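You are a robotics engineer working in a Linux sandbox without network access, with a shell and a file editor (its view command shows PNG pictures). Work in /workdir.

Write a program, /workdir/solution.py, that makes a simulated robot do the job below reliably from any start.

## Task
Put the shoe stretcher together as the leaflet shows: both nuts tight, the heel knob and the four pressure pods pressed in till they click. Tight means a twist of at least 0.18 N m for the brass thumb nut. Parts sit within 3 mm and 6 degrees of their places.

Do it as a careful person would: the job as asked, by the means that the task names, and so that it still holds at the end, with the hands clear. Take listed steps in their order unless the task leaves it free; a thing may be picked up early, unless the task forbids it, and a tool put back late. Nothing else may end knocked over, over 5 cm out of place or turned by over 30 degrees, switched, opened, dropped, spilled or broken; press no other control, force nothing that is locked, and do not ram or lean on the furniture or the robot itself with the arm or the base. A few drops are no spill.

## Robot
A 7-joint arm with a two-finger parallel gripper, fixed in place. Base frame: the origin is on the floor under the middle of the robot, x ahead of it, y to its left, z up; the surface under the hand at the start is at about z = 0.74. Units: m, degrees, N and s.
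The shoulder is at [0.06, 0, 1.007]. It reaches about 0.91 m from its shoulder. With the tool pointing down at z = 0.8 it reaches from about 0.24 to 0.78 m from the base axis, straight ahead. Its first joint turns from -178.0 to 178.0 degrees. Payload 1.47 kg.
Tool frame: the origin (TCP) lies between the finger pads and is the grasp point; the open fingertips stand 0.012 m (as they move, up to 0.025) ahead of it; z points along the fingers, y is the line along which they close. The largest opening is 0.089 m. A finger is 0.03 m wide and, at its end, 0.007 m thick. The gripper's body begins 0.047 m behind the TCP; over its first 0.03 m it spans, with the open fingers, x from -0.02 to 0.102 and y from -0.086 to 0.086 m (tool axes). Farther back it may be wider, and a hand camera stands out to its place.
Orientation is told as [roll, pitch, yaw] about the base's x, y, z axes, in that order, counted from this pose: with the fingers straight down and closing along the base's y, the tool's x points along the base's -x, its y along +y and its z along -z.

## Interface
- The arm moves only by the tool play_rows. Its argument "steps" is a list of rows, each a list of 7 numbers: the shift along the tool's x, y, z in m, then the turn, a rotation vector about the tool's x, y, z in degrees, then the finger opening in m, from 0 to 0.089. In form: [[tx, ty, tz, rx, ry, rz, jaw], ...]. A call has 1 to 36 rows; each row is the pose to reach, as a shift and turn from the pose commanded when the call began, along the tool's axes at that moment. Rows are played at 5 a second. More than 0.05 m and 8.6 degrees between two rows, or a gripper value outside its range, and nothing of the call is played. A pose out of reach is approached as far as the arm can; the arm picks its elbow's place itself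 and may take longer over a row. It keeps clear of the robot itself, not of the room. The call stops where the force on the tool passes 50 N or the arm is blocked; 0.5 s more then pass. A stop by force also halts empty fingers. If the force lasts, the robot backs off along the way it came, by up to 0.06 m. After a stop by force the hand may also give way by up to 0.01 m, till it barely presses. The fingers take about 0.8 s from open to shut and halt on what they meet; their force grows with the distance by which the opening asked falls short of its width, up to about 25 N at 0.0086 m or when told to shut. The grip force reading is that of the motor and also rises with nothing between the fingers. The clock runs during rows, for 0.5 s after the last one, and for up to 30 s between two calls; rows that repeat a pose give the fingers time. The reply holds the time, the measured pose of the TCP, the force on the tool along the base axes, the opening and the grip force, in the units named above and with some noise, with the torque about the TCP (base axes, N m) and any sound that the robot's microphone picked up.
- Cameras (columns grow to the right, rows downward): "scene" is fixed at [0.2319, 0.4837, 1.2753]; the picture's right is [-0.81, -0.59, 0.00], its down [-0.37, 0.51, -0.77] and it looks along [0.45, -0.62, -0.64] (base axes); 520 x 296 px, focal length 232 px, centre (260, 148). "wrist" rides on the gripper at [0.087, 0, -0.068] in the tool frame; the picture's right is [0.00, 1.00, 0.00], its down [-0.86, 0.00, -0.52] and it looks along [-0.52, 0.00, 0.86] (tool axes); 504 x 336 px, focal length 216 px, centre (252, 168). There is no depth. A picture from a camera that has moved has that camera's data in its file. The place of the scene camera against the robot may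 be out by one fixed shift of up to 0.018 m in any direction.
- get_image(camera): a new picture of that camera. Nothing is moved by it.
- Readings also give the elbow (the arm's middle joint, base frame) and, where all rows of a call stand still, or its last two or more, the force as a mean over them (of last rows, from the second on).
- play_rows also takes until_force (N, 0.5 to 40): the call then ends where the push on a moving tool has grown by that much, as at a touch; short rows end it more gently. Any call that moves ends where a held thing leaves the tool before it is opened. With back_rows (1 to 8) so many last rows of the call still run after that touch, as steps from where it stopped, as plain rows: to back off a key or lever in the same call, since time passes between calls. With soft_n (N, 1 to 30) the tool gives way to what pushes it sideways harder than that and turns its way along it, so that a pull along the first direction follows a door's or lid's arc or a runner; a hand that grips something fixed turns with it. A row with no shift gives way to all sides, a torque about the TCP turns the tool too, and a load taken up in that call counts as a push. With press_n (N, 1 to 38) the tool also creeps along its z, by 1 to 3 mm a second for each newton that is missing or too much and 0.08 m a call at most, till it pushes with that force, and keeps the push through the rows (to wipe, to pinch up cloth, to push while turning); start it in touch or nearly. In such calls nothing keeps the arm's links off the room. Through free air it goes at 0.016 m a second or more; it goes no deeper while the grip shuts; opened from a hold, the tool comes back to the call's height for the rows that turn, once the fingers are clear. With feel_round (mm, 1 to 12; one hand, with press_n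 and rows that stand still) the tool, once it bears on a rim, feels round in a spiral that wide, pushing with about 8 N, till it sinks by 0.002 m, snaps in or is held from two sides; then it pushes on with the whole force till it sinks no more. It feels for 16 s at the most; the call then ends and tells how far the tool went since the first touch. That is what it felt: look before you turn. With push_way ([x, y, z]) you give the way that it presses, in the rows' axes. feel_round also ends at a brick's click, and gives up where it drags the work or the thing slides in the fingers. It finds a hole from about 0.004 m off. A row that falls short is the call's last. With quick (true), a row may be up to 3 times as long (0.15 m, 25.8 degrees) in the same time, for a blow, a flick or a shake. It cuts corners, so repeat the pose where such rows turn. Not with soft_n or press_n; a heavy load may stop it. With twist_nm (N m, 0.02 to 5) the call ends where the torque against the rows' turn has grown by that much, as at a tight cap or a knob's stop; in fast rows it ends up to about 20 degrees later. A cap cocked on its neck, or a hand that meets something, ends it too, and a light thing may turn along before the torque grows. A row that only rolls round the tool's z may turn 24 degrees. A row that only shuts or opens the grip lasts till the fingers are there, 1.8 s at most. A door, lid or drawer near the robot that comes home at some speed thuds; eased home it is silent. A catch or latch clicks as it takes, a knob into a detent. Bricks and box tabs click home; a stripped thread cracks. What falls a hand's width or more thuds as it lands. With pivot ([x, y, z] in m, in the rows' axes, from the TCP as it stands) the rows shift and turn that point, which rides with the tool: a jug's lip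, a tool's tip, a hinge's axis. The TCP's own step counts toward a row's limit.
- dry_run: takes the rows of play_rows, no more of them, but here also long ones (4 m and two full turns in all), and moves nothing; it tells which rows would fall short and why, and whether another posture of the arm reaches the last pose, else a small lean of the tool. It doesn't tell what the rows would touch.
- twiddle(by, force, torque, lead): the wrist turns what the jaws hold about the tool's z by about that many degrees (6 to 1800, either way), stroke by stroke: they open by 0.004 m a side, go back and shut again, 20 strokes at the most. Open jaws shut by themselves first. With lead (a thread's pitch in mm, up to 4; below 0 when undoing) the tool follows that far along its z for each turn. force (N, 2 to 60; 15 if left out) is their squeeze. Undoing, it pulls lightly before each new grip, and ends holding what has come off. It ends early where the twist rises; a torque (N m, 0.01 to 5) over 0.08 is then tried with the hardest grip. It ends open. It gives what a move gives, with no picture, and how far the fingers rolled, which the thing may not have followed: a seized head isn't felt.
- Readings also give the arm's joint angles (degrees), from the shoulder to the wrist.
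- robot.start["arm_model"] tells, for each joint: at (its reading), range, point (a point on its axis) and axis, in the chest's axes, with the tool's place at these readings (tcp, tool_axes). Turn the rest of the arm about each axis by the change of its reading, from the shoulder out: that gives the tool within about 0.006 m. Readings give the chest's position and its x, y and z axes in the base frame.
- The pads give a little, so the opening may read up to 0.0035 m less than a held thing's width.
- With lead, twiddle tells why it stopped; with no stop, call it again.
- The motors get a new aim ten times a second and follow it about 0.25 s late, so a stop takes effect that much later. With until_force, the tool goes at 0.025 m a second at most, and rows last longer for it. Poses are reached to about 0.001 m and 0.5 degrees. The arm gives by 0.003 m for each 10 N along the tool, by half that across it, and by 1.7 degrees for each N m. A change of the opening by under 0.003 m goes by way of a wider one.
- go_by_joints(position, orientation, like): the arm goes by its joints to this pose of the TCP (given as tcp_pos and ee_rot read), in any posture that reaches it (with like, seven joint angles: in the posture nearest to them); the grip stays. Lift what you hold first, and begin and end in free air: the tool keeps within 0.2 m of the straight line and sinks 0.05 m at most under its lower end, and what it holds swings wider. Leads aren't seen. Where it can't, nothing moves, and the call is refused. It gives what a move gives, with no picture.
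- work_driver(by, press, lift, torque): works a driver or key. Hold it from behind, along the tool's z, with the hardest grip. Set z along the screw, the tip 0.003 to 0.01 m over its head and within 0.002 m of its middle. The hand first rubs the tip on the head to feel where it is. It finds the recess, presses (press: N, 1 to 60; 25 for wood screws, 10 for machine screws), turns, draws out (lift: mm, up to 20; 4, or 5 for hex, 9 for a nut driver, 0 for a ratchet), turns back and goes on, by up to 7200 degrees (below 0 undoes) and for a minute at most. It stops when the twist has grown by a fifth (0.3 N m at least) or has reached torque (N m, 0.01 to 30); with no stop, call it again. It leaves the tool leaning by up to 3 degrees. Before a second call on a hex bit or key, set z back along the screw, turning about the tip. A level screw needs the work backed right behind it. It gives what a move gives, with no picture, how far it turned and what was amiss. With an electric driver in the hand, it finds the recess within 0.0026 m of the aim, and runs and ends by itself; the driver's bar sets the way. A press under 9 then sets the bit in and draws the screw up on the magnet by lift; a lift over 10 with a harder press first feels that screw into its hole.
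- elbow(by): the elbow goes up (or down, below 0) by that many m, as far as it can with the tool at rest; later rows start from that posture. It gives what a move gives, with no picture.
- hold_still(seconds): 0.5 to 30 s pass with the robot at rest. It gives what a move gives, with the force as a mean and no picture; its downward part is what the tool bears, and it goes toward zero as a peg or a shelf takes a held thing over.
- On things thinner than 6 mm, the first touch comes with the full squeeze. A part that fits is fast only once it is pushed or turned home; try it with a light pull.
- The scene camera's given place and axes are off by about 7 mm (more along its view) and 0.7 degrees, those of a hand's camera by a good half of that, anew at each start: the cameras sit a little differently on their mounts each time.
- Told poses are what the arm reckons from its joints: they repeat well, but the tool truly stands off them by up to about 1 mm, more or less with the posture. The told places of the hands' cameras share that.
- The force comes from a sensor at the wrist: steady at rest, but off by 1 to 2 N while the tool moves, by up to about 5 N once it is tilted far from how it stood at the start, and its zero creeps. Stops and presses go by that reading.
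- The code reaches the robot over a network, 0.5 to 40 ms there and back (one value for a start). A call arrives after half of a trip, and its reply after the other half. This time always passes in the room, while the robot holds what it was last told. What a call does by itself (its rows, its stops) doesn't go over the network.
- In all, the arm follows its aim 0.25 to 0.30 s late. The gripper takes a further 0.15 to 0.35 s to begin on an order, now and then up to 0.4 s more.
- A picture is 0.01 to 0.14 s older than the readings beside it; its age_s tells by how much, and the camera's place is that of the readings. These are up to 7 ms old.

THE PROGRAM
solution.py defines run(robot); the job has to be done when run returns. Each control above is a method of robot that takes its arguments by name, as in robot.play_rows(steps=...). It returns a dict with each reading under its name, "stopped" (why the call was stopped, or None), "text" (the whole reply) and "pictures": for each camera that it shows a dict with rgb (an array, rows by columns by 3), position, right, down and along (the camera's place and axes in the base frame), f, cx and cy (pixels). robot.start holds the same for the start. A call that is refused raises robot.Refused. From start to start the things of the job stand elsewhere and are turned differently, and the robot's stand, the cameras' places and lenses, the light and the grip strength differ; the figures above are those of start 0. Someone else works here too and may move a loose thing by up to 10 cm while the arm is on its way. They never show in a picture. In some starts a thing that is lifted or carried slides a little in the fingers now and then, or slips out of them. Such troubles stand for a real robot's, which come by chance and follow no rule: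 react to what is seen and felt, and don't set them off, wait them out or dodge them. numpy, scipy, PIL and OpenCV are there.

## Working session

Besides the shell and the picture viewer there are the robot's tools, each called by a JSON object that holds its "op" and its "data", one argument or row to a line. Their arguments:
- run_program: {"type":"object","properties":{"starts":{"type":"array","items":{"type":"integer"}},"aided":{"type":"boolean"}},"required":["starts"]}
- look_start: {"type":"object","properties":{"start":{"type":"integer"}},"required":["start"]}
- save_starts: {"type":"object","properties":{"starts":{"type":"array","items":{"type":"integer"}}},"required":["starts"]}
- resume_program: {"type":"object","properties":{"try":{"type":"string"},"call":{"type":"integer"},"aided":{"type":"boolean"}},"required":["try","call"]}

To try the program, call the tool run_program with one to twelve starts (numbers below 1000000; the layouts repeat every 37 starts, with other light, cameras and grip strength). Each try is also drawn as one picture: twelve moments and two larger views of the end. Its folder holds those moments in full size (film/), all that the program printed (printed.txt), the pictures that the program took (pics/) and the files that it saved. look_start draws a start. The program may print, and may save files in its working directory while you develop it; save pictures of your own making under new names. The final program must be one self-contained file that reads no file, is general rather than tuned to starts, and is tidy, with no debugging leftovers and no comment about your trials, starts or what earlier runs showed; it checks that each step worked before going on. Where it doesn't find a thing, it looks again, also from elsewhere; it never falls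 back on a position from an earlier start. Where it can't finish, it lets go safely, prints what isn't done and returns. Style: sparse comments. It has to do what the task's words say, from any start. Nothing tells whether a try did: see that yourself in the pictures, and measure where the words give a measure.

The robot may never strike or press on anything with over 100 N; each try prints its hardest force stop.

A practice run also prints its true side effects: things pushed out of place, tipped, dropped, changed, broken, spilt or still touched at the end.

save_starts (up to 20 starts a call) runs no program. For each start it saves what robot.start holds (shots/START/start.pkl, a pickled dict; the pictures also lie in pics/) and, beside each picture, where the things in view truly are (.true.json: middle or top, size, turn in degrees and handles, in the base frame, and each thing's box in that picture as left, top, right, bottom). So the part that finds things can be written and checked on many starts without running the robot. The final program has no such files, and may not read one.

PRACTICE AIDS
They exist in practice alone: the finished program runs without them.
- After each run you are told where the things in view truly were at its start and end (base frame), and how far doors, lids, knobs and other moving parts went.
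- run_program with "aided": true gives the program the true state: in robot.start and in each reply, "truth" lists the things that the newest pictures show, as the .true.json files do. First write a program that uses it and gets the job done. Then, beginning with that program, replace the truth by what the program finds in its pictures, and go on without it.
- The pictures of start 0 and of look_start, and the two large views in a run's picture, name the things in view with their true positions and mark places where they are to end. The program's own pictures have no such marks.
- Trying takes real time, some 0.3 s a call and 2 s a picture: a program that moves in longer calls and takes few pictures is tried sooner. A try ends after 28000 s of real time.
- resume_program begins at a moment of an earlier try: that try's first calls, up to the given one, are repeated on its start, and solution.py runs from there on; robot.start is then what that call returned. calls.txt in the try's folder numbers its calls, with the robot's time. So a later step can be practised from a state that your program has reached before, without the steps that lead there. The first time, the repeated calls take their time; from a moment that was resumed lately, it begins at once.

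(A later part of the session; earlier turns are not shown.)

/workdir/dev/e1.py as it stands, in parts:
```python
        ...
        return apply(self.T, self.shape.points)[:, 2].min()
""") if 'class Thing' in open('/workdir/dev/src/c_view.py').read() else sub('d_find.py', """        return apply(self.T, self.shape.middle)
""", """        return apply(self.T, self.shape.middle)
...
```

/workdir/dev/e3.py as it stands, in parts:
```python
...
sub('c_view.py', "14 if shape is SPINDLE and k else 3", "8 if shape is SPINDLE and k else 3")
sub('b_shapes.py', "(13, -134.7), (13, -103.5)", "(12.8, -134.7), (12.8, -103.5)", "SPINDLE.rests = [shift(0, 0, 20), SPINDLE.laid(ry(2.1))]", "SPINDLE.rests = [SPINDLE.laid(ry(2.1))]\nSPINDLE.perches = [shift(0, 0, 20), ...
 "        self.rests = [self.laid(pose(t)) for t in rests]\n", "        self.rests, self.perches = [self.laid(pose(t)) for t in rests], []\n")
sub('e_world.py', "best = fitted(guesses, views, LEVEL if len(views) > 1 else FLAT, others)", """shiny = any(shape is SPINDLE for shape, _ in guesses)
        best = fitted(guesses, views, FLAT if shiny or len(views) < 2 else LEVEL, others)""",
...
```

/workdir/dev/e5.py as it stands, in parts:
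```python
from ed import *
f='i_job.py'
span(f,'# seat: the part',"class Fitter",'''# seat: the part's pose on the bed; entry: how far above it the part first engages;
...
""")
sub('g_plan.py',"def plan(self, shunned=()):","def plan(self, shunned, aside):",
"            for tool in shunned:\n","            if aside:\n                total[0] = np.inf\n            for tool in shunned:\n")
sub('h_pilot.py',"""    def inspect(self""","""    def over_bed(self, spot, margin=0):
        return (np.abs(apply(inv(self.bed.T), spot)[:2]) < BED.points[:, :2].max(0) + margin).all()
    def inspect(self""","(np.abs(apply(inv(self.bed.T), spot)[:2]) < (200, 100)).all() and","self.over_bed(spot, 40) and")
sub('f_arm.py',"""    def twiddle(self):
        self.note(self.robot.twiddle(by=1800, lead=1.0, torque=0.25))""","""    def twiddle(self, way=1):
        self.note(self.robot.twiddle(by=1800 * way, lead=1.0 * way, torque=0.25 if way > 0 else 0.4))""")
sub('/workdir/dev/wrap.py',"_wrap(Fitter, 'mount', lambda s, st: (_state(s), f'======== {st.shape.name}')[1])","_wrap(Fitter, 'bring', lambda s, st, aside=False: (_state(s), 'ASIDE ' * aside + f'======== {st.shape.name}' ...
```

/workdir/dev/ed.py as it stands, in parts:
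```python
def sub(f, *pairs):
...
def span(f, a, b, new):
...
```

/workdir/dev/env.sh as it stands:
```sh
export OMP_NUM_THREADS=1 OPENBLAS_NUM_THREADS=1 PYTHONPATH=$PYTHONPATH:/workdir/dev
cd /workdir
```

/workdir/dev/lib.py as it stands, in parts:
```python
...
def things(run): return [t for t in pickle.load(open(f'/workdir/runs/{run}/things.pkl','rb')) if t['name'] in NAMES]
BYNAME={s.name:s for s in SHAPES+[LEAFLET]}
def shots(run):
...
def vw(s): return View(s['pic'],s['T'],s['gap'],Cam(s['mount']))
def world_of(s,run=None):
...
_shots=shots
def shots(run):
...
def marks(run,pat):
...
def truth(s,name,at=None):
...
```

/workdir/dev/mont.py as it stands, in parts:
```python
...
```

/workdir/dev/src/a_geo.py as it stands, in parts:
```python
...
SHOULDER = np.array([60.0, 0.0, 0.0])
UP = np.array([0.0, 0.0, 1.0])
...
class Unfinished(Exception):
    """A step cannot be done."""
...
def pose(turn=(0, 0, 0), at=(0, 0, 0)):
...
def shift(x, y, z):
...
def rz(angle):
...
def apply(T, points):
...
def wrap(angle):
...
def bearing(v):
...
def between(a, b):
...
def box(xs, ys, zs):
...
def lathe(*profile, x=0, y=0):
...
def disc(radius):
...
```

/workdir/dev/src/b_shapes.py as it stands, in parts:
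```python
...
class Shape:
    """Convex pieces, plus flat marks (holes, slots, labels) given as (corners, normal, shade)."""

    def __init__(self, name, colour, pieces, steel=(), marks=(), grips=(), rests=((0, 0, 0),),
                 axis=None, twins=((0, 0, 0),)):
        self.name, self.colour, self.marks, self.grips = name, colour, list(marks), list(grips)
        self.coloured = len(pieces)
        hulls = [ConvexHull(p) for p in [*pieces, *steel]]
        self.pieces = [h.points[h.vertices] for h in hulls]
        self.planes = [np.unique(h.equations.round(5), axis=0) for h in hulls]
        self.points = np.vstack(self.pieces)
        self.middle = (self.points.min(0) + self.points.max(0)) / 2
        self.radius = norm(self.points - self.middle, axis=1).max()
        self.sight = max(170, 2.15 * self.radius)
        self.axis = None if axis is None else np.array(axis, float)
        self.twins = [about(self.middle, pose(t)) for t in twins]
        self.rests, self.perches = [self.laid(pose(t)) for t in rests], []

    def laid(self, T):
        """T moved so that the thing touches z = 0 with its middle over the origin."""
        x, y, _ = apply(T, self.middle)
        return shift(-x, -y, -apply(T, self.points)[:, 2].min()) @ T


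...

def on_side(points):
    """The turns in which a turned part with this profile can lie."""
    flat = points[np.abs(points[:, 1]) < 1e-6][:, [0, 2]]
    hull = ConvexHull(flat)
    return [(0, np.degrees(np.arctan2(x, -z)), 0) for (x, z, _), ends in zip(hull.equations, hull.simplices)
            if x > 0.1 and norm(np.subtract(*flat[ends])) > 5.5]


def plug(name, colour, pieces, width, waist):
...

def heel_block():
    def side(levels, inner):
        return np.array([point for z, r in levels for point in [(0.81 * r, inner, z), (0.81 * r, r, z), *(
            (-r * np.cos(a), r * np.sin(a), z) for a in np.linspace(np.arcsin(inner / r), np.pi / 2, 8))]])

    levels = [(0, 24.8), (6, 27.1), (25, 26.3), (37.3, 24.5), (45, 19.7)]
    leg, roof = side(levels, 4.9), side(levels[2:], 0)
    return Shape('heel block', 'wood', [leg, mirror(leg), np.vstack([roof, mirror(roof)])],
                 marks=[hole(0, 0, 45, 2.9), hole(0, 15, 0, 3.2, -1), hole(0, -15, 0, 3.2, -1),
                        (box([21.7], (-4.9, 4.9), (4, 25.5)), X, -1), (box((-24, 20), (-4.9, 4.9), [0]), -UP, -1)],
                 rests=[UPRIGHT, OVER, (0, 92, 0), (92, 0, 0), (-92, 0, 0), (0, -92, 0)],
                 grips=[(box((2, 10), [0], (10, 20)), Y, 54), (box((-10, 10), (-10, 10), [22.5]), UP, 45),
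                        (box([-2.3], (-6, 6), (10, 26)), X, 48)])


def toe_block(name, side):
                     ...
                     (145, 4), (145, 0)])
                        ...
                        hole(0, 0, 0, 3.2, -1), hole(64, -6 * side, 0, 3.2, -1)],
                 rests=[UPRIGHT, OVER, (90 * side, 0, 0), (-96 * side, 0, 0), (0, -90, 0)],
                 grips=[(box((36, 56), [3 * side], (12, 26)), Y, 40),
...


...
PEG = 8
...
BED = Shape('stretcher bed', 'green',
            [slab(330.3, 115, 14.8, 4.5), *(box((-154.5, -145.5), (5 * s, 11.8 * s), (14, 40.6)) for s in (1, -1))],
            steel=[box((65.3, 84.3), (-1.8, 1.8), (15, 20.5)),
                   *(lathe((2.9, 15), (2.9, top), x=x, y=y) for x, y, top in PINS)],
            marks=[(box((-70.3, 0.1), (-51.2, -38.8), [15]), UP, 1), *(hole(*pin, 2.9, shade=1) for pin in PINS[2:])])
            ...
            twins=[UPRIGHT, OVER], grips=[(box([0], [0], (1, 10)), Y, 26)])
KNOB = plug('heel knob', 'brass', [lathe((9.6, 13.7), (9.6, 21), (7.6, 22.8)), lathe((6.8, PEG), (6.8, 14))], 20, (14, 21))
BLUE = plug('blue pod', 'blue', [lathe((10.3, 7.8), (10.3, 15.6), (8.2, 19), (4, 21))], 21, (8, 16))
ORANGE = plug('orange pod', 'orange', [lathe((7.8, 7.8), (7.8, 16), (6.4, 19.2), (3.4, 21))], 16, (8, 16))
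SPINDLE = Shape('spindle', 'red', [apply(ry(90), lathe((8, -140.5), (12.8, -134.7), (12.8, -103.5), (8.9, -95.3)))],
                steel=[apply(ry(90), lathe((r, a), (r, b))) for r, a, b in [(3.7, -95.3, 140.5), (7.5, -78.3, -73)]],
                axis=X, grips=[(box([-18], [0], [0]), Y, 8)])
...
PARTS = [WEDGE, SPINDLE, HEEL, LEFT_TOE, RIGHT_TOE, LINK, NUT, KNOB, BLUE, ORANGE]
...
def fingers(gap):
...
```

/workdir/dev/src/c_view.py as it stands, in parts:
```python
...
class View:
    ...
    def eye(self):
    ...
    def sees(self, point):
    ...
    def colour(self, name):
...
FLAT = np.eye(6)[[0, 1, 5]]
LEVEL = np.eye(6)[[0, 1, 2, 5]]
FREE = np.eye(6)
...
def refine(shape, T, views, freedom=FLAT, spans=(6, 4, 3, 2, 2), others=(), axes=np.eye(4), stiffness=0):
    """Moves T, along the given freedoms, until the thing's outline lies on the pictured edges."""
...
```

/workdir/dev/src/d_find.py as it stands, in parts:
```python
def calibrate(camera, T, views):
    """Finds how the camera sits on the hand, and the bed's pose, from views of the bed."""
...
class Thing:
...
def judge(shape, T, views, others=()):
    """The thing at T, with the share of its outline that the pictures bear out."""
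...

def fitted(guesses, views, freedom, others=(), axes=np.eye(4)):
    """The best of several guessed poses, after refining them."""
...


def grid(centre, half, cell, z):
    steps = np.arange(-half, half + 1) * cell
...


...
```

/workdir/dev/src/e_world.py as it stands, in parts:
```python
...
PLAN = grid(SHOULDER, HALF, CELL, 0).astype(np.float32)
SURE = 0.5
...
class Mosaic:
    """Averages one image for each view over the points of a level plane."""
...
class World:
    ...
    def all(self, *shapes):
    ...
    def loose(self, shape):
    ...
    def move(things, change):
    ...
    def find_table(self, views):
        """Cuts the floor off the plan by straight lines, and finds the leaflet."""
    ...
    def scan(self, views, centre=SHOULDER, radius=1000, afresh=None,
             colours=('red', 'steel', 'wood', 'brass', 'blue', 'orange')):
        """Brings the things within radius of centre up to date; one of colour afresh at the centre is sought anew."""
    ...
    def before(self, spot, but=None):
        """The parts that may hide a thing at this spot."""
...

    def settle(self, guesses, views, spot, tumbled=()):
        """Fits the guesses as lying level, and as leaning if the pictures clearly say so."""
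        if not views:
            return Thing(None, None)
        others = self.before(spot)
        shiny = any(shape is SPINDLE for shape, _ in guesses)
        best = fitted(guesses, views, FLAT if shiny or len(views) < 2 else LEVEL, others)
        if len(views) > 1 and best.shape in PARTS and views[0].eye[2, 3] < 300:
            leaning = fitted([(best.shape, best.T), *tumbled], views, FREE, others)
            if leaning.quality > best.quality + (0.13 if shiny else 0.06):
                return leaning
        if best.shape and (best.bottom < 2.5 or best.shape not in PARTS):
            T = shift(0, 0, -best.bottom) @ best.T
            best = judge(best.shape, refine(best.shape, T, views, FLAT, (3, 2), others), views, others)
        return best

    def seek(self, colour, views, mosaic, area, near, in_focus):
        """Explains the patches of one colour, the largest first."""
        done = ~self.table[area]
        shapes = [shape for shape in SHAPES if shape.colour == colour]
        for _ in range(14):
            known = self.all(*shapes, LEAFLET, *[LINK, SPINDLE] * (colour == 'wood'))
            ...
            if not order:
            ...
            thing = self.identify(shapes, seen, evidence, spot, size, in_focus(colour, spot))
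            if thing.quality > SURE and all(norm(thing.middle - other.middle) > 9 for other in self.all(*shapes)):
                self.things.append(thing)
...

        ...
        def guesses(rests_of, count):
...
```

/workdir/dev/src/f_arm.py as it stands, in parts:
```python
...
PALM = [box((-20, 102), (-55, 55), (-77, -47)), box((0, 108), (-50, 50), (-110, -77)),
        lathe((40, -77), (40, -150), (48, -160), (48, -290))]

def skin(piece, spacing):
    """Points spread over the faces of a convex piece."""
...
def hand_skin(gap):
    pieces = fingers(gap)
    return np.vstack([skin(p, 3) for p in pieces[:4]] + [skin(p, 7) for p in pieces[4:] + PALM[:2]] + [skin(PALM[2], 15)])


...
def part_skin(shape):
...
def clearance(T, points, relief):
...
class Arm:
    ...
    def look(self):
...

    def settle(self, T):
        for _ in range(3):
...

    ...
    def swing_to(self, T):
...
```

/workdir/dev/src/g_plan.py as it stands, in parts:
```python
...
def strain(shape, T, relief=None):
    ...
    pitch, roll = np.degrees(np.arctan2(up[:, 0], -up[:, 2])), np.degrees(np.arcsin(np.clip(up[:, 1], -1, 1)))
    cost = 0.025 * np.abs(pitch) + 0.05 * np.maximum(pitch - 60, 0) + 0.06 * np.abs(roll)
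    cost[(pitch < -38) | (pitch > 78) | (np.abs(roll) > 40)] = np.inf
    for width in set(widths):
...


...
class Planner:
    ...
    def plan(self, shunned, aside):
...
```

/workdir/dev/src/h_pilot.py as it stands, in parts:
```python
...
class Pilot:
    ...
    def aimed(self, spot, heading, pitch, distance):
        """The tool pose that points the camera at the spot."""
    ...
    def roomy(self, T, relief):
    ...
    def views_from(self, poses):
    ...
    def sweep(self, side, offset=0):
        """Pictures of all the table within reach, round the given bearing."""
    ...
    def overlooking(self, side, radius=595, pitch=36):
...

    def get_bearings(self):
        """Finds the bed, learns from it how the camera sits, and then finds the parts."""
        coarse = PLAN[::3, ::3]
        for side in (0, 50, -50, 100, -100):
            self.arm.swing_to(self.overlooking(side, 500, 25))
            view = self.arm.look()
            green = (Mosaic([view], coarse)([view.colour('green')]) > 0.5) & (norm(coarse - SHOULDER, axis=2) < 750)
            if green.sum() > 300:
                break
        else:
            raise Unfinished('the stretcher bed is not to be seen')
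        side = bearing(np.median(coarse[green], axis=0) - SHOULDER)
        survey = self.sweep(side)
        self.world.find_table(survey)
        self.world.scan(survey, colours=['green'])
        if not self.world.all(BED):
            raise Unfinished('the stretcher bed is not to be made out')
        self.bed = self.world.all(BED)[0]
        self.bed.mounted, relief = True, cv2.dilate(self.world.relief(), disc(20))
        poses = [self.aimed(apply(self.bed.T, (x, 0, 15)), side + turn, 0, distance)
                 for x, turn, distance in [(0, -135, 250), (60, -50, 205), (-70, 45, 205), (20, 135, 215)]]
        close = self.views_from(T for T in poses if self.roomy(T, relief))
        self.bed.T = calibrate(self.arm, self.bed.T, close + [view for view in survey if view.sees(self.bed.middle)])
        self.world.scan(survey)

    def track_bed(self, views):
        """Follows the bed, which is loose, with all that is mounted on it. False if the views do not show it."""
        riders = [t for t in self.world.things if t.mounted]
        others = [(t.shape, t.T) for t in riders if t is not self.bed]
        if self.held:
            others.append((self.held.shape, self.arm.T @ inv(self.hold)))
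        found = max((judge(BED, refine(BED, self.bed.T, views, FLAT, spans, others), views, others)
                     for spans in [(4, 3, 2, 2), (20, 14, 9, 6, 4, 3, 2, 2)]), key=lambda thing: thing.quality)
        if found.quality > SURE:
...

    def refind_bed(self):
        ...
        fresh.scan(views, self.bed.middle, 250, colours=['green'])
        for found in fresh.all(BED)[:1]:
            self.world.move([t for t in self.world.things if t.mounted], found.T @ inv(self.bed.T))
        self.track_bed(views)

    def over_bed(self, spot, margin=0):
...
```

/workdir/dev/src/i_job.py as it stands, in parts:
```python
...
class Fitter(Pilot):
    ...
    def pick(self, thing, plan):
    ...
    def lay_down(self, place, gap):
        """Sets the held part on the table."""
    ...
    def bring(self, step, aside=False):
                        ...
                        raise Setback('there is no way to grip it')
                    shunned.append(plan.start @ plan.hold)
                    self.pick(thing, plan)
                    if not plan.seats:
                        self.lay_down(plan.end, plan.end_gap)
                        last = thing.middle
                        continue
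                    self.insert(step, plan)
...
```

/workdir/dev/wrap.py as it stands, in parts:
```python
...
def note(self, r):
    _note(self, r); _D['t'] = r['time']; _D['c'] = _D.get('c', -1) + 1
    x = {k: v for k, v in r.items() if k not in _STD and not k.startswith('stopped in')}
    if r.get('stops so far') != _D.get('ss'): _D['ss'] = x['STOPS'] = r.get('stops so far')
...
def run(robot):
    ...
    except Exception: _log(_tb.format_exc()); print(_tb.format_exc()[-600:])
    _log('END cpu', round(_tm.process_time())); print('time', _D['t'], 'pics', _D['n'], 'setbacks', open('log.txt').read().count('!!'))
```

{"op": "run_program", "data": {
  "starts": [9],
  "aided": true
}}

```text
start 9: the program ran to its end; ended at 167 s after 68 calls; force stops 0; side effects: none; picture: runs/016_start9/film.png
truly, at the start (base frame, m): stretcher bed middle [0.371, -0.042, 0.776], turned 107.0 degrees; brass wedge middle [0.657, 0.097, 0.753], turned 8.0 degrees; screw spindle middle [0.564, -0.071, 0.76], turned -80.0 degrees; heel block middle [0.594, 0.206, 0.762], turned 80.0 degrees; hinge link middle [0.439, -0.415, 0.754], turned -77.0 degrees; left toe block middle [0.437, 0.248, 0.758], turned -87.0 degrees; right toe block middle [0.34, 0.259, 0.758], turned -66.0 degrees; brass thumb nut middle [0.585, -0.305, 0.745], turned 106.0 degrees; blue pressure pod middle [0.234, -0.257, 0.75], turned -173.0 degrees; orange pressure pod middle [0.369, -0.54, 0.75], turned 116.0 degrees; brass thumb nut middle [0.416, -0.342, 0.745], turned -44.0 degrees; blue pressure pod middle [0.514, -0.259, 0.75], turned -121.0 degrees; orange pressure pod middle [0.6, -0.248, 0.75], turned -104.0 degrees; heel knob middle [0.292, -0.246, 0.751], turned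 66.0 degrees; pod rack middle [0.333, -0.4, 0.747], turned -90.0 degrees; link rest middle [0.439, -0.415, 0.745], turned -77.0 degrees
truly, at the end (base frame, m): stretcher bed middle [0.371, -0.042, 0.776], turned 107.0 degrees; brass wedge middle [0.657, 0.097, 0.753], turned 8.0 degrees; screw spindle middle [0.564, -0.071, 0.76], turned -80.0 degrees; heel block middle [0.594, 0.206, 0.762], turned 80.0 degrees; hinge link middle [0.439, -0.415, 0.754], turned -77.0 degrees; left toe block middle [0.438, 0.246, 0.758], turned -95.0 degrees; right toe block middle [0.334, 0.257, 0.758], turned -66.0 degrees
45 0 [600.  430.3  28.1] stopped in row 34: the force on the tool [0.  0.  0.4] model low -0.7 [-16. -22.  25.] [ 70.  53. -37. 106. -19. -13.  56.]
     [0.0, 0.2, 0.1] [-0.05, -0.01, -0.02]
55 0 [600.4 430.5  26.5] stopped in row 35: the force on the tool [-0.2  0.4  0.9] model low -0.8 [-16.  22.  25.] [ 81.  65. -49. 109.  -6. -26.  59.]
     [0.1, 0.5, 0.2] [-0.09, 0.0, -0.06]
62 0 [600.  430.   25.2] stopped in row 36: the force on the tool [-0.2  0.7  0.7] model low -0.5 [-16.  22.  25.] [ 86.  74. -54. 110.   4. -32.  60.]
     [0.0, 0.5, 0.1] [-0.07, -0.02, -0.08]
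68 0 [600.1 430.   23.3] stopped in row 36: the force on the tool [0.3 0.7 0.9] model low -0.8 [-16. -22.  25.] [ 90.  82. -56. 109.  14. -35.  60.]
     [0.1, 0.5, 0.4] [-0.06, 0.02, -0.04]
75 0 [599.5 429.7  31.6] stopped in row 31: the force on the tool [0.5 0.2 0. ] model low 9.6 [-16.  22.  25.] [ 93.  89. -58. 108.  25. -37.  60.]
     [0.6, 0.1, 0.1] [-0.07, -0.02, -0.01]
82 0 [601.8 429.7  82.3] stopped in row 14: the arm was blocked ( [ 0.5  0.6 -0.3] model low 51.8 [-40.   0. -77.] [ 96.  92. -62. 109.  34. -39.  58.]
     [0.5, 0.2, -0.2] [-0.06, -0.01, -0.04]
90 0 [601.2 430.8 108.3] stopped in row 7: the arm was blocked (h [ 0.7  0.7 -1. ] model low 55.2 [ -48.    0. -290.] [ 98.  99. -65. 106.  46. -39.  55.]
     [0.7, 0.7, -0.7] [-0.03, -0.11, -0.1]
60 25 [599.6 430.5  32. ] stopped in row 32: the force on the tool [-0.6  0.   0.8] model low -1.3 [-16.  22.  25.] [ 73.  67. -44. 109.  -5. -47.  75.]
     [-0.4, -0.1, 0.2] [-0.02, -0.04, 0.01]
60 -25 [599.9 429.7  32. ] stopped in row 32: the force on the tool [0.5 0.5 0.3] model low -1.3 [-16. -22.  25.] [ 97.  80. -64. 107.  -5. -13.  58.]
     [0.4, 0.2, 0.2] [-0.04, -0.01, -0.04]
30 40 [600.  430.3  35.3] stopped in row 30: the force on the tool [-0.4 -0.2  0.5] model low -1.7 [-16.  22.  25.] [ -7.  61.  43. 103. -35.  -6.  35.]
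     [-0.5, -0.3, 0.3] [0.01, -0.02, -0.02]
0 45 [600.1 429.7  32.2] stopped in row 31: the force on the tool [-0.8 -0.6  0.1] model low -1.2 [16. 22. 25.] [-10.  79.  64.  74. -24.  49.  11.]
     [-0.5, -0.5, -0.2] [0.04, 0.01, -0.05]
0 -45 [595.9 425.   90.8]  [ 0.9 -0.2 -0.7] model low 59.0 [-16. -22.  25.] [ 47.  74.  -3.  23. -19.  93.  26.]
     [0.8, 0.0, -0.6] [-0.02, 0.1, -0.05]
0 0 [599.9 429.9  24.6] stopped in row 36: the force on the tool [ 0.3 -0.1  0. ] model low -0.1 [16. 15. 25.] [34. 59.  9. 60. -9. 61. 23.]
     [0.1, -0.3, -0.3] [0.04, 0.01, 0.01]
```

```bash
cd /workdir; ls runs/016_start9/pics runs/016_start9/film | head -30; python -c "
import cv2,glob
f=sorted(glob.glob('runs/016_start9/pics/*scene*.png'))[-2]; im=cv2.imread(f); cv2.imwrite('pics/m.png',cv2.resize(im[60:296,0:260],None,fx=3.5,fy=3.5,interpolation=cv2.INTER_CUBIC))"
```

```text
runs/016_start9/film:
00_0s.png
01_15s.png
02_29s.png
03_49s.png
04_63s.png
05_71s.png
06_86s.png
07_92s.png
08_107s.png
09_128s.png
10_151s.png
11_167s.png

runs/016_start9/pics:
000_scene.json
000_scene.png
000_wrist.json
000_wrist.png
036_scene.json
036_scene.png
049_scene.json
049_scene.png
```

View /workdir/pics/m.png

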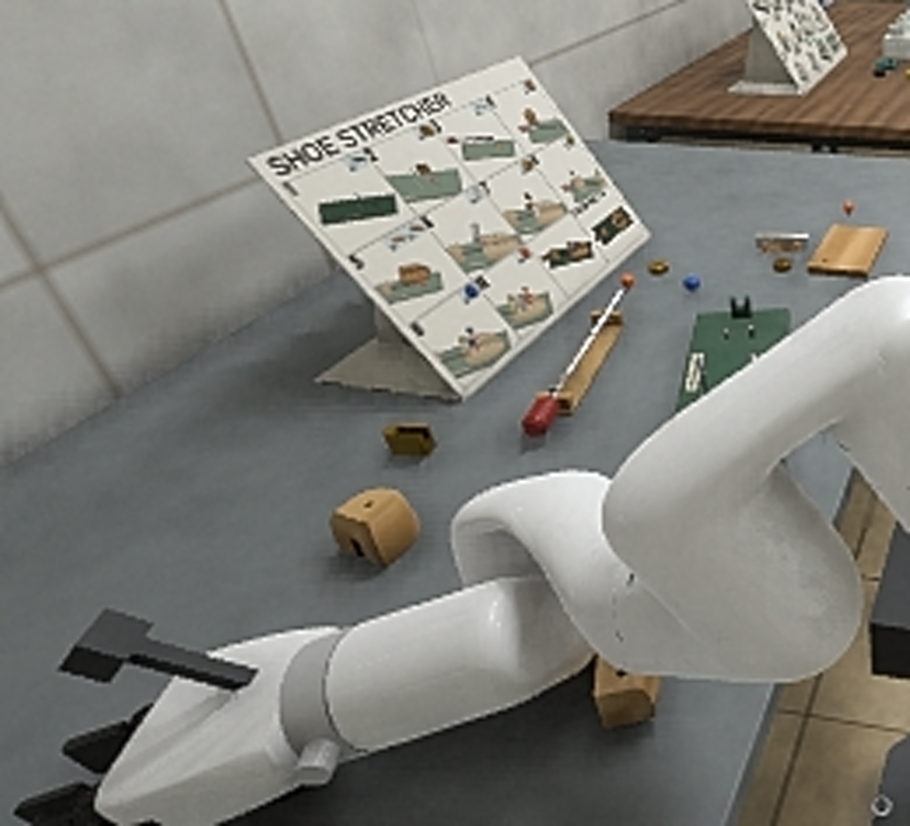

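```bash
cd /workdir; . dev/env.sh; cat > dev/e6.py <<'E'
from ed import *
f='b_shapes.py'
span(f,"def on_side","def heel_block",'''def plug(name, colour, pieces, width, waist, tilts, shaky_tilts):
    return Shape(name, colour, [*pieces, lathe((1.7, 0), (2.8, 1.5), (2.8, PEG))], axis=UP,
                 rests=np.outer(tilts, Y), perches=np.outer(shaky_tilts, Y), grips=[(box([0], [0], waist), Y, width)])


''')
sub(f,'''    """Convex pieces, plus flat marks (holes, slots, labels) given as (corners, normal, shade)."""
''','''    """Convex pieces, plus flat marks (holes, slots, labels) given as (corners, normal, shade).

    It may be set down in any of its rests; it may also be found in one of its perches.
    """
''',"""rests=((0, 0, 0),),
                 axis=None,""","""rests=((0, 0, 0),), perches=(),
                 axis=None,""","[self.laid(pose(t)) for t in rests], []","([self.laid(pose(t)) for t in turns] for turns in (rests, perches))",
"(90 * side, 0, 0), (-96 * side, 0, 0), (0, -90, 0)],","(90 * side, 0, 0), (0, -90, 0)], perches=[(-96 * side, 0, 0)],",
"lathe((6.8, PEG), (6.8, 14))], 20, (14, 21))","lathe((6.8, PEG), (6.8, 14))],\n            20, (14, 21), (0, 64, 90, 180), ())",
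"(4, 21))], 21, (8, 16))","(4, 21))],\n            21, (8, 16), (0, 42, 90), (122, 153, 180))",
"(3.4, 21))], 16, (8, 16))","(3.4, 21))],\n              16, (8, 16), (0, 90), (52, 115, 151, 180))")
sub('f_arm.py',"        lathe((40, -77), (40, -150), (48, -160), (48, -290))]","        lathe((40, -77), (40, -150), (48, -160), (48, -290)), lathe((76, -155), (76, -180))]",
"""    return np.vstack([skin(p, 3) for p in pieces[:4]] + [skin(p, 7) for p in pieces[4:] + PALM[:2]] + [skin(PALM[2], 15)])""",
"""    return np.vstack([skin(piece, spacing) for piece, spacing in zip(fingers(gap) + PALM, [3] * 4 + [7] * 4 + [15] * 2)])""",
"""    pieces = fingers(gap)
    return np.vstack([skin(piece, sp""","""    return np.vstack([skin(piece, sp""")
sub('g_plan.py',"(pitch > 78)","(pitch > 68)","0.025 * np.abs(pitch) + 0.05 * np.maximum(pitch - 60, 0)","0.025 * np.abs(pitch) + 0.05 * np.maximum(pitch - 55, 0)")
span('d_find.py',"def fitted","def grid",'''def fitted(guesses, views, freedom, others=(), axes=np.eye(4), merit=lambda thing: thing.quality):
    """The best of several guessed poses, after refining them."""
    def fit(shape, T, spans):
        return judge(shape, refine(shape, T, views, freedom, spans, others, axes), views, others)

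    rough = sorted((fit(shape, T, (5, 3, 2)) for shape, T in guesses), key=merit)
    return max((fit(thing.shape, thing.T, (3, 2, 2)) for thing in rough[-4:]), key=merit, default=Thing(None, None))


''')
span('e_world.py',"    def settle","    def seek(",'''    def settle(self, guesses, views, spot, tumbled=()):
        """Fits the guesses as lying level, and as leaning if the pictures clearly say so."""
        def merit(thing):
            afloat = max(clearance(thing.T, part_skin(thing.shape), ground), -thing.bottom) if close else 0
            return thing.quality - 0.07 * np.clip(afloat - 1, 0, 3) + 0.03 * (thing.T[2, 2] > 0.99)

        if not views or not guesses:
            return Thing(None, None)
        others, ground = self.before(spot), cv2.dilate(self.relief(), disc(1))
        close, shiny = len(views) > 1 and views[0].eye[2, 3] < 300, guesses[0][0] is SPINDLE
        best = fitted(guesses, views, FLAT if shiny or len(views) < 2 else LEVEL, others, merit=merit)
        if close and best.shape in PARTS:
            leaning = fitted([(best.shape, best.T), *tumbled], views, FREE, others, merit=merit)
            if merit(leaning) > merit(best) + (0.11 if shiny else 0.05):
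                return leaning
        if best.bottom < 2.5 or best.shape not in PARTS:
            T = shift(0, 0, -best.bottom) @ best.T
            best = judge(best.shape, refine(best.shape, T, views, FLAT, (3, 2), others), views, others)
        return best

''')
sub('e_world.py',"""            if thing.quality > SURE and all(""","""            if thing.shape is BED:
                return self.things.append(thing)
            if thing.quality > SURE and all(""")
span('h_pilot.py',"    def get_bearings","    def track_bed",'''    def get_bearings(self):
        """Looks round for the green bed, and surveys the table from there."""
        coarse = PLAN[::3, ::3]
        for side in (0, 30, -30, 70, -70, 120, -120):
            self.arm.swing_to(self.overlooking(side, 500, 25))
            view = self.arm.look()
            green = (Mosaic([view], coarse)([view.colour('green')]) > 0.5) & (norm(coarse - SHOULDER, axis=2) < 750)
            if green.sum() > 300 and self.survey(bearing(np.median(coarse[green], axis=0) - SHOULDER) + side / 6):
                return
        raise Unfinished('the stretcher bed is not to be found')

    def survey(self, side):
        """Finds the bed, learns from it how the camera sits, and then finds the parts."""
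        far, self.world = self.sweep(side), World()
        self.world.find_table(far)
        self.world.scan(far, radius=750, colours=['green'])
        for bed in self.world.all(BED):
            relief = cv2.dilate(self.world.relief(), disc(20))
            poses = [self.aimed(apply(bed.T, (x, 0, 15)), side + turn, 0, distance)
                     for x, turn, distance in [(0, -135, 250), (60, -50, 205), (-70, 45, 205), (20, 135, 215)]]
            views = self.views_from(T for T in poses if self.roomy(T, relief)) + [v for v in far if v.sees(bed.middle)]
            told, results = self.arm.mount, []
            for turn in (0, 180):
                results.append((judge(BED, calibrate(self.arm, bed.T @ rz(turn), views), views), self.arm.mount))
                self.arm.mount = told
            best, mount = max(results, key=lambda result: result[0].quality)
            if best.quality > SURE:
                self.bed, bed.T, bed.mounted, self.arm.mount = bed, best.T, True, mount
                self.world.scan(far)
                return True
        return False

''')
sub('h_pilot.py',"""        for found in fresh.all(BED)[:1]:
            self.world.move([t for t in self.world.things if t.mounted], found.T @ inv(self.bed.T))
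        self.track_bed(views)
""","""        for found, turn in product(fresh.all(BED), (0, 180)):
            if self.track_bed(views, found.T @ rz(turn)):
                return
""","""    def track_bed(self, views):""","""    def track_bed(self, views, guess=None):""",
"""        found = max((judge(BED, refine(BED, self.bed.T, views""","""        guess = self.bed.T if guess is None else guess
        found = max((judge(BED, refine(BED, guess, views""")
sub('h_pilot.py',"""        for found, turn in product(fresh.all(BED), (0, 180)):
            if self.track_bed(views, found.T @ rz(turn)):
                return
""","""        for found in fresh.all(BED):
            self.track_bed(views, found.T @ rz(180 * (found.T[:3, 0] @ self.bed.T[:3, 0] < 0)))
""")
sub('i_job.py',"""                    shunned.append(plan.start @ plan.hold)
                    self.pick(thing, plan)
                    if not plan.seats:
                        self.lay_down(plan.end, plan.end_gap)
""","""                    shunned.append(plan.start @ plan.hold)
                    self.pick(thing, plan)
                    if not plan.seats:
                        self.lay_down(plan.end, plan.end_gap)
                        shunned.pop()
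""")
sub('/workdir/dev/wrap.py',"    x = {k: v","    _D['el'] = min(_D.get('el', 9), r['elbow'][2])\n    x = {k: v","'setbacks',","'elbow', _D['el'], 'setbacks',")
E
python dev/e6.py; cat > dev/g9.py <<'E'
# replay inspections
exec(open('/workdir/dev/lib.py').read())
names=sys.argv[1].split(','); n0=bad=0
for r in sum((runs(p) for p in sys.argv[2:]),[]):
    S=shots(r)
    for n,st,l in marks(r,'find ->'):
        if not any(x in st for x in names): continue
        sh=BYNAME[st]; spot=np.array([float(x) for x in l.split('[')[1].split(']')[0].split()])
        V=[vw(s) for s in S[n-3:n]]; W=world_of(S[n-3],r); W.move(W.things,shift(0,0,-W.all(BED)[0].bottom))
        W.scan(V,spot,.7*sh.sight,sh.colour,colours=[sh.colour]); t=truth(S[n-1],st,spot) or truth(S[n-2],st,spot)
        f=min(W.loose(sh),key=lambda x:norm(x.middle-spot),default=None); n0+=1
        if t is None: continue
        if f is None or norm(f.middle-t['p'])>1.8 or (sh is not SPINDLE and min(abs(between((f.T@w)[:3,2],UP)-t['tilt']) for w in sh.twins)>8):
            bad+=1; print(r,n,st,t['tilt'],f and (f.middle-t['p'],between(f.T[:3,2],UP).round(),f.quality.round(2)))
print(n0,bad)
E
(time python dev/g9.py pod,knob '014_*' > /tmp/a.txt) 2>&1 | grep real & python dev/g9.py pod,knob '015_*' '013_start2'; wait; cat /tmp/a.txt
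```

```text
real	0m35.014s
75 0
57 0
```

```bash
cd /workdir; . dev/env.sh; (python dev/g9.py wedge,spindle,block,link,nut '014_*' > /tmp/a.txt 2>&1) & python dev/g9.py wedge,spindle,block,link,nut '015_*' '013_start2'; cat > dev/g10.py <<'E'
exec(open('/workdir/dev/lib.py').read())
for r in runs('015_*'):
    S=_shots(r); V=[vw(s) for s in S[1:10]]; W=World(); W.find_table(V); W.scan(V,radius=750,colours=['green']); b=W.all(BED)[0]; t=truth(S[0],'stretcher bed')
    print(r,(b.T[:3,3]-t['p'])[:2],wrap(bearing(b.T[:3,0])-t['yaw']).round(1),b.quality.round(2))
E
python dev/g10.py; wait; cat /tmp/a.txt;  for s in 1 13 7 16 18 19 5 6; do echo == $s; grep -n -E '!!|SLID|regrasp|feel_round|sits' runs/015_start$s/log.txt | cut -c1-150; done
```

```text
015_start16 55 left toe block 0 (array([ 1.75, -1.08,  0.  ]), np.float64(0.0), np.float64(0.86))
88 1
015_start1 [-0.2 -0.5] 0.0 0.51
015_start13 [2.35 2.63] -0.3 0.74
015_start14 [2.54 6.16] -0.1 0.43
015_start15 [-4.59 -7.29] 0.9 0.42
015_start16 [2.35 0.26] -0.2 0.54
015_start17 [6.01 5.26] -0.8 0.38
015_start18 [1.73 0.88] 0.7 0.64
015_start19 [ 0.07 -0.1 ] 0.3 0.72
015_start5 [-4.47 -1.98] -0.1 0.65
015_start6 [-1.95 -1.74] 0.5 0.87
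015_start7 [-1.53  1.65] 0.5 0.69
015_start9 [5.48 2.33] 0.1 0.77
014_start1 26 spindle 11 (array([ -0.21,   3.55, -11.  ]), np.float64(2.0), np.float64(0.59))
014_start1 60 spindle 12 (array([ 1.03, -1.66,  5.  ]), np.float64(0.0), np.float64(0.6))
014_start1 63 spindle 12 (array([ 1. , -1.6,  5. ]), np.float64(0.0), np.float64(0.61))
014_start1 66 spindle 12 (array([ 0.76, -1.57,  5.  ]), np.float64(0.0), np.float64(0.62))
014_start1 69 spindle 12 (array([ 1.26, -1.74,  5.  ]), np.float64(0.0), np.float64(0.61))
014_start1 72 spindle 12 (array([ 1.08, -1.67,  5.  ]), np.float64(0.0), np.float64(0.61))
014_start1 75 spindle 12 (array([ 0.93, -1.7 ,  5.  ]), np.float64(0.0), np.float64(0.61))
014_start1 78 spindle 12 (array([4.11, 0.45, 5.  ]), np.float64(0.0), np.float64(0.59))
014_start1 81 spindle 12 (array([ 1.77, -0.89,  5.  ]), np.float64(0.0), np.float64(0.61))
014_start1 84 spindle 12 (array([ 0.77, -1.57,  5.  ]), np.float64(0.0), np.float64(0.61))
014_start1 87 spindle 12 (array([ 0.67, -1.69,  5.  ]), np.float64(0.0), np.float64(0.62))
014_start1 90 spindle 12 (array([ 0.91, -1.65,  5.  ]), np.float64(0.0), np.float64(0.61))
014_start1 93 spindle 12 (array([ 0.71, -1.88,  5.  ]), np.float64(0.0), np.float64(0.6))
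014_start4 25 spindle 11 (array([ 2.36,  1.07, -0.  ]), np.float64(0.0), np.float64(0.64))
014_start5 49 spindle 11 (array([ 1.9 , -0.94, -1.  ]), np.float64(0.0), np.float64(0.73))
014_start6 34 spindle 11 (array([-1.49, -1.05,  1.  ]), np.float64(0.0), np.float64(0.68))
014_start7 25 spindle 11 (array([ 1.27,  1.49, -0.  ]), np.float64(0.0), np.float64(0.68))
014_start7 57 spindle 11 (array([-0.48, -2.22,  5.  ]), np.float64(0.0), np.float64(0.65))
014_start7 84 spindle 11 (array([-0.43, -1.5 ,  5.  ]), np.float64(0.0), np.float64(0.64))
014_start7 87 spindle 11 (array([-1.14, -2.05,  5.  ]), np.float64(0.0), np.float64(0.6))
014_start7 90 spindle 11 (array([-0.35, -1.74,  5.  ]), np.float64(0.0), np.float64(0.61))
014_start7 93 spindle 11 (array([-0.37, -1.5 ,  5.  ]), np.float64(0.0), np.float64(0.64))
014_start8 33 spindle 11 (array([ 1.76,  0.78, -0.  ]), np.float64(0.0), np.float64(0.72))
014_start9 49 spindle 12 (array([-0.98,  0.04,  4.41]), np.float64(4.0), np.float64(0.73))
014_start9 57 spindle 18 (array([-1.85, -0.07,  5.25]), np.float64(3.0), np.float64(0.72))
014_start9 71 spindle 8 (array([-1.71,  0.32,  5.  ]), np.float64(0.0), np.float64(0.63))
014_start9 85 spindle 56 (array([-0.98, -0.37,  4.59]), np.float64(2.0), np.float64(0.71))
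014_start9 99 spindle 101 (array([-1.25,  0.04,  5.  ]), np.float64(0.0), np.float64(0.62))
014_start9 107 spindle 101 (array([-0.52, -0.38,  3.87]), np.float64(4.0), np.float64(0.72))
014_start9 121 spindle 114 (array([-1.14, -0.13,  5.  ]), np.float64(0.0), np.float64(0.62))
014_start9 133 spindle 124 (array([-1.62,  0.54,  5.  ]), np.float64(0.0), np.float64(0.61))
014_start9 147 spindle 101 (array([0.74, 0.35, 2.05]), np.float64(3.0), np.float64(0.74))
014_start9 157 spindle 101 (array([-1.3 , -0.19,  3.97]), np.float64(2.0), np.float64(0.7))
014_start9 171 spindle 146 (array([-1.29,  0.17,  5.  ]), np.float64(0.0), np.float64(0.62))
014_start9 181 spindle 146 (array([-1.43,  0.3 ,  5.  ]), np.float64(0.0), np.float64(0.62))
146 35
== 1
35: 195.8 c109 #37   press -> (8,) {'feel_round': 3} [336.  354.8  41.6] tip 19.5 F[-1.6  0.6  6.5] 
44: 230.6 c133 #45   measure_hold -> True q0.66 SLID q0.84 [-0.4 -0.   0.9] [-0.  0. -0.] TRUE d[0.3 0.4 0.7] yaw 135.0 tilt 0 
49: 251.6 c140 #45   press -> (8,) {'feel_round': 3} [199.6 450.1  65.4] tip 41.4 F[-1.2  0.5  5.9] 
58: 286.8 c161 #53   measure_hold -> True q0.63 SLID q0.80 [-0.3  0.   0.9] [0. 0. 0.] TRUE d[ 0.5 -0.4  0.7] yaw 135.0 tilt 0 
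77: 361.8 c214 #67    !! pick Setback the fingers did not close on it
116: 816.8 c311 #93   plan -> w20 (-30, 0)>(60, 0) at [-11.   -0.   16.7] g33,33 regrasp [590.  230.    9.6] yaw -60.0 tilt 90.0 
118: 839.9 c322 #96   measure_hold -> False q0.04 SLID q0.25 [0.1 0.  3.6] [ 0.  -0.6 -0. ] TRUE d[ 4.2 -6.3  2.5] yaw 31.0 tilt 90 
122: 851.9 c331 #99   plan -> w20 (2, 0)>(42, 0) at [-14.   -0.   17.9] g33,33 regrasp [590.  230.    7.6] yaw 120.0 tilt 58.4 
197:1127.7 c532 #152  sits wedge
200:1131.5 c536 #154  sits spindle
203:1137.1 c540 #156  sits heel block
== 13
44: 217.6 c141 #46  sits spindle
118: 787.4 c322 #97   plan -> w21 (-15, 0)>(75, 0) at [-8.4 -0.  22. ] g34,34 regrasp [ 410.  -430.    10.3] yaw 30.0 tilt 90.0 
127: 827.7 c345 #104    !! pick Setback the fingers met something
135: 843.6 c356 #108    !! pick Setback the fingers met something
139: 851.2 c363 #111   plan -> w21 (45, 0)>(-3, 0) at [-4.9  0.  23. ] g34,34 regrasp [ 410.  -430.     8.9] yaw 90.0 tilt 42.2 
199:1059.4 c526 #154  sits wedge
202:1062.7 c530 #156  sits spindle
205:1067.1 c534 #158  sits heel block
== 7
36: 167.2 c110 #38   sits wedge
39: 173.2 c114 #40   sits spindle
103: 561.9 c280 #87   plan -> w26 (30, 0)>(30, 0) at [-10.1  -0.   23.4] g39,39 regrasp [650.  320.    5.4] yaw 0.0 tilt 0.0 
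105: 577.5 c291 #90   measure_hold -> True q0.50 SLID q0.73 [-4.5 -0.   3.4] [ 0.  -0.3  0. ] TRUE d[2.3 0.1 5. ] yaw 162.0 tilt 0 
177: 971.4 c474 #136   press -> (8,) {'feel_round': 3} [426.6 340.2  76. ] tip 51.0 F[-1.3 -0.9  7.1] 
195:1024.4 c514 #146   press -> (8,) {'feel_round': 3} [395.9 313.6  76. ] tip 51.0 F[-0.4 -1.   5.9] 
203:1045.0 c531 #150  sits wedge
206:1048.3 c535 #152  sits spindle
209:1052.9 c539 #154  sits heel block
== 16
16: 109.5 c59 #25   plan -> w40 (72, 17)>(-35, 0) at [-8.6  0.  26.1] g53,53 regrasp [530.   80.   13.5] yaw -60.0 tilt 0.0 
35: 200.7 c118 #42   measure_hold -> True q0.39 SLID q0.75 [ 0.1 -0.  -0.6] [ 0.  -2.3  0. ] TRUE d[ 0.4  1.5 -1. ] yaw 96.0 tilt 11 
59: 297.2 c182 #60   sits wedge
62: 301.8 c186 #62   sits spindle
65: 307.2 c190 #64   sits heel block
84: 390.2 c245 #83   measure_hold -> True q0.14 SLID q0.54 [-0.   0.   3.1] [-0.  -0.6  0. ] TRUE d[-1.   1.2 -0.3] yaw 96.0 tilt 3 
89: 407.3 c252 #83   press -> (8,) {'feel_round': 3} [436.4 -50.8  91.7] tip 67.8 F[2.6 1.2 6.3] 
90: 411.8 c256 #84   measure_hold -> True q0.18 SLID q0.56 [ 0.2 -0.   1.2] [-0.  5.  0.] TRUE d[-0.3  0.8 -0. ] yaw 95.0 tilt 6 
95: 430.4 c263 #84   press -> (8,) {'feel_round': 3} [435.8 -53.9  67.7] tip 43.8 F[-2.2  2.1  4.8] 
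105: 470.5 c293 #95   measure_hold -> True q0.50 SLID q0.84 [0.3 0.  2. ] [ 0.  3. -0.] TRUE d[-0.4  0.9  0.2] yaw -84.0 tilt 2 
221:1150.8 c578 #167  sits wedge
224:1154.7 c582 #169  sits spindle
227:1160.3 c586 #171  sits heel block
== 18
21: 111.3 c56 #20   press -> (8,) {'feel_round': 3} [504.7 242.2  48.8] tip 23.8 F[0.3 0.3 6.5] 
47: 199.2 c116 #36   press -> (8,) {'feel_round': 3} [393.2 370.4  43.6] tip 21.6 F[-0.6 -0.9  5.6] 
93: 373.4 c236 #72   sits wedge
96: 377.8 c240 #74   sits spindle
99: 382.3 c244 #76   sits heel block
102: 386.5 c248 #78   sits left toe block
105: 391.2 c252 #80   sits right toe block
108: 395.3 c256 #82   sits link
154: 859.4 c366 #110   press -> (8,) {'feel_round': 3} [387.1 371.6  87.3] tip 62.3 F[-0.2 -1.1  6.5] 
219:1064.5 c530 #154  sits wedge
222:1067.9 c534 #156  sits spindle
225:1072.2 c538 #158  sits heel block
== 19
77: 347.8 c224 #70   sits wedge
80: 351.5 c228 #72   sits spindle
83: 357.9 c232 #74   sits heel block
86: 363.4 c236 #76   sits left toe block
89: 366.9 c240 #78   sits right toe block
92: 372.3 c244 #80   sits link
175: 978.5 c458 #138   measure_hold -> True q0.62 SLID q0.77 [-0.3 -0.  -0.1] [ 0.  -0.2 -0. ] TRUE d[ 0.6 -0.6  0.4] yaw 99.0 tilt 1 
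189:1031.5 c495 #148   measure_hold -> True q0.06 SLID q0.37 [ 0.1 -0.   2.2] [ 0.  -0.5 -0. ] TRUE d[-0.3 -1.  -2.4] yaw -22.0 tilt 0 
198:1056.1 c515 #152  sits wedge
201:1060.2 c519 #154  sits spindle
204:1065.8 c523 #156  sits heel block
== 5
13:  98.6 c52 #20   press -> (8,) {'feel_round': 3} [ 497.8 -220.6   49. ] tip 24.0 F[-1.1 -1.3  6.4] 
37: 183.8 c111 #36   press -> (8,) {'feel_round': 3} [486.9 -51.7  43.4] tip 21.4 F[-1.1 -1.   4.2] 
46: 218.3 c135 #44   measure_hold -> True q0.62 SLID q0.81 [-0.4  0.   0.9] [-0. -0. -0.] TRUE d[-0.4  0.8  1. ] yaw -86.0 tilt 0 
57: 261.4 c162 #52   measure_hold -> True q0.60 SLID q0.75 [-0.4 -0.   0.9] [-0.  -0.1 -0. ] TRUE d[ 0.4 -0.3  1. ] yaw -86.0 tilt 0 
132: 867.4 c344 #98   press -> (8,) {'feel_round': 3} [ 524.6 -211.7   76.2] tip 51.2 F[-0.3  0.2  7.2] 
164: 980.4 c421 #118   press -> (8,) {'feel_round': 3} [ 519.6 -251.1   76.2] tip 51.2 F[ 0.4 -0.1  7.3] 
186:1049.0 c474 #132  sits wedge
189:1052.5 c478 #134  sits spindle
192:1057.0 c482 #136  sits heel block
== 6
43: 211.6 c138 #45   press -> (8,) {'feel_round': 3} [248.1 381.9  65.8] tip 41.8 F[-1.2 -2.5  5.1] 
171: 979.6 c476 #133  sits wedge
174: 983.4 c480 #135  sits spindle
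177: 988.7 c484 #137  sits heel block
```

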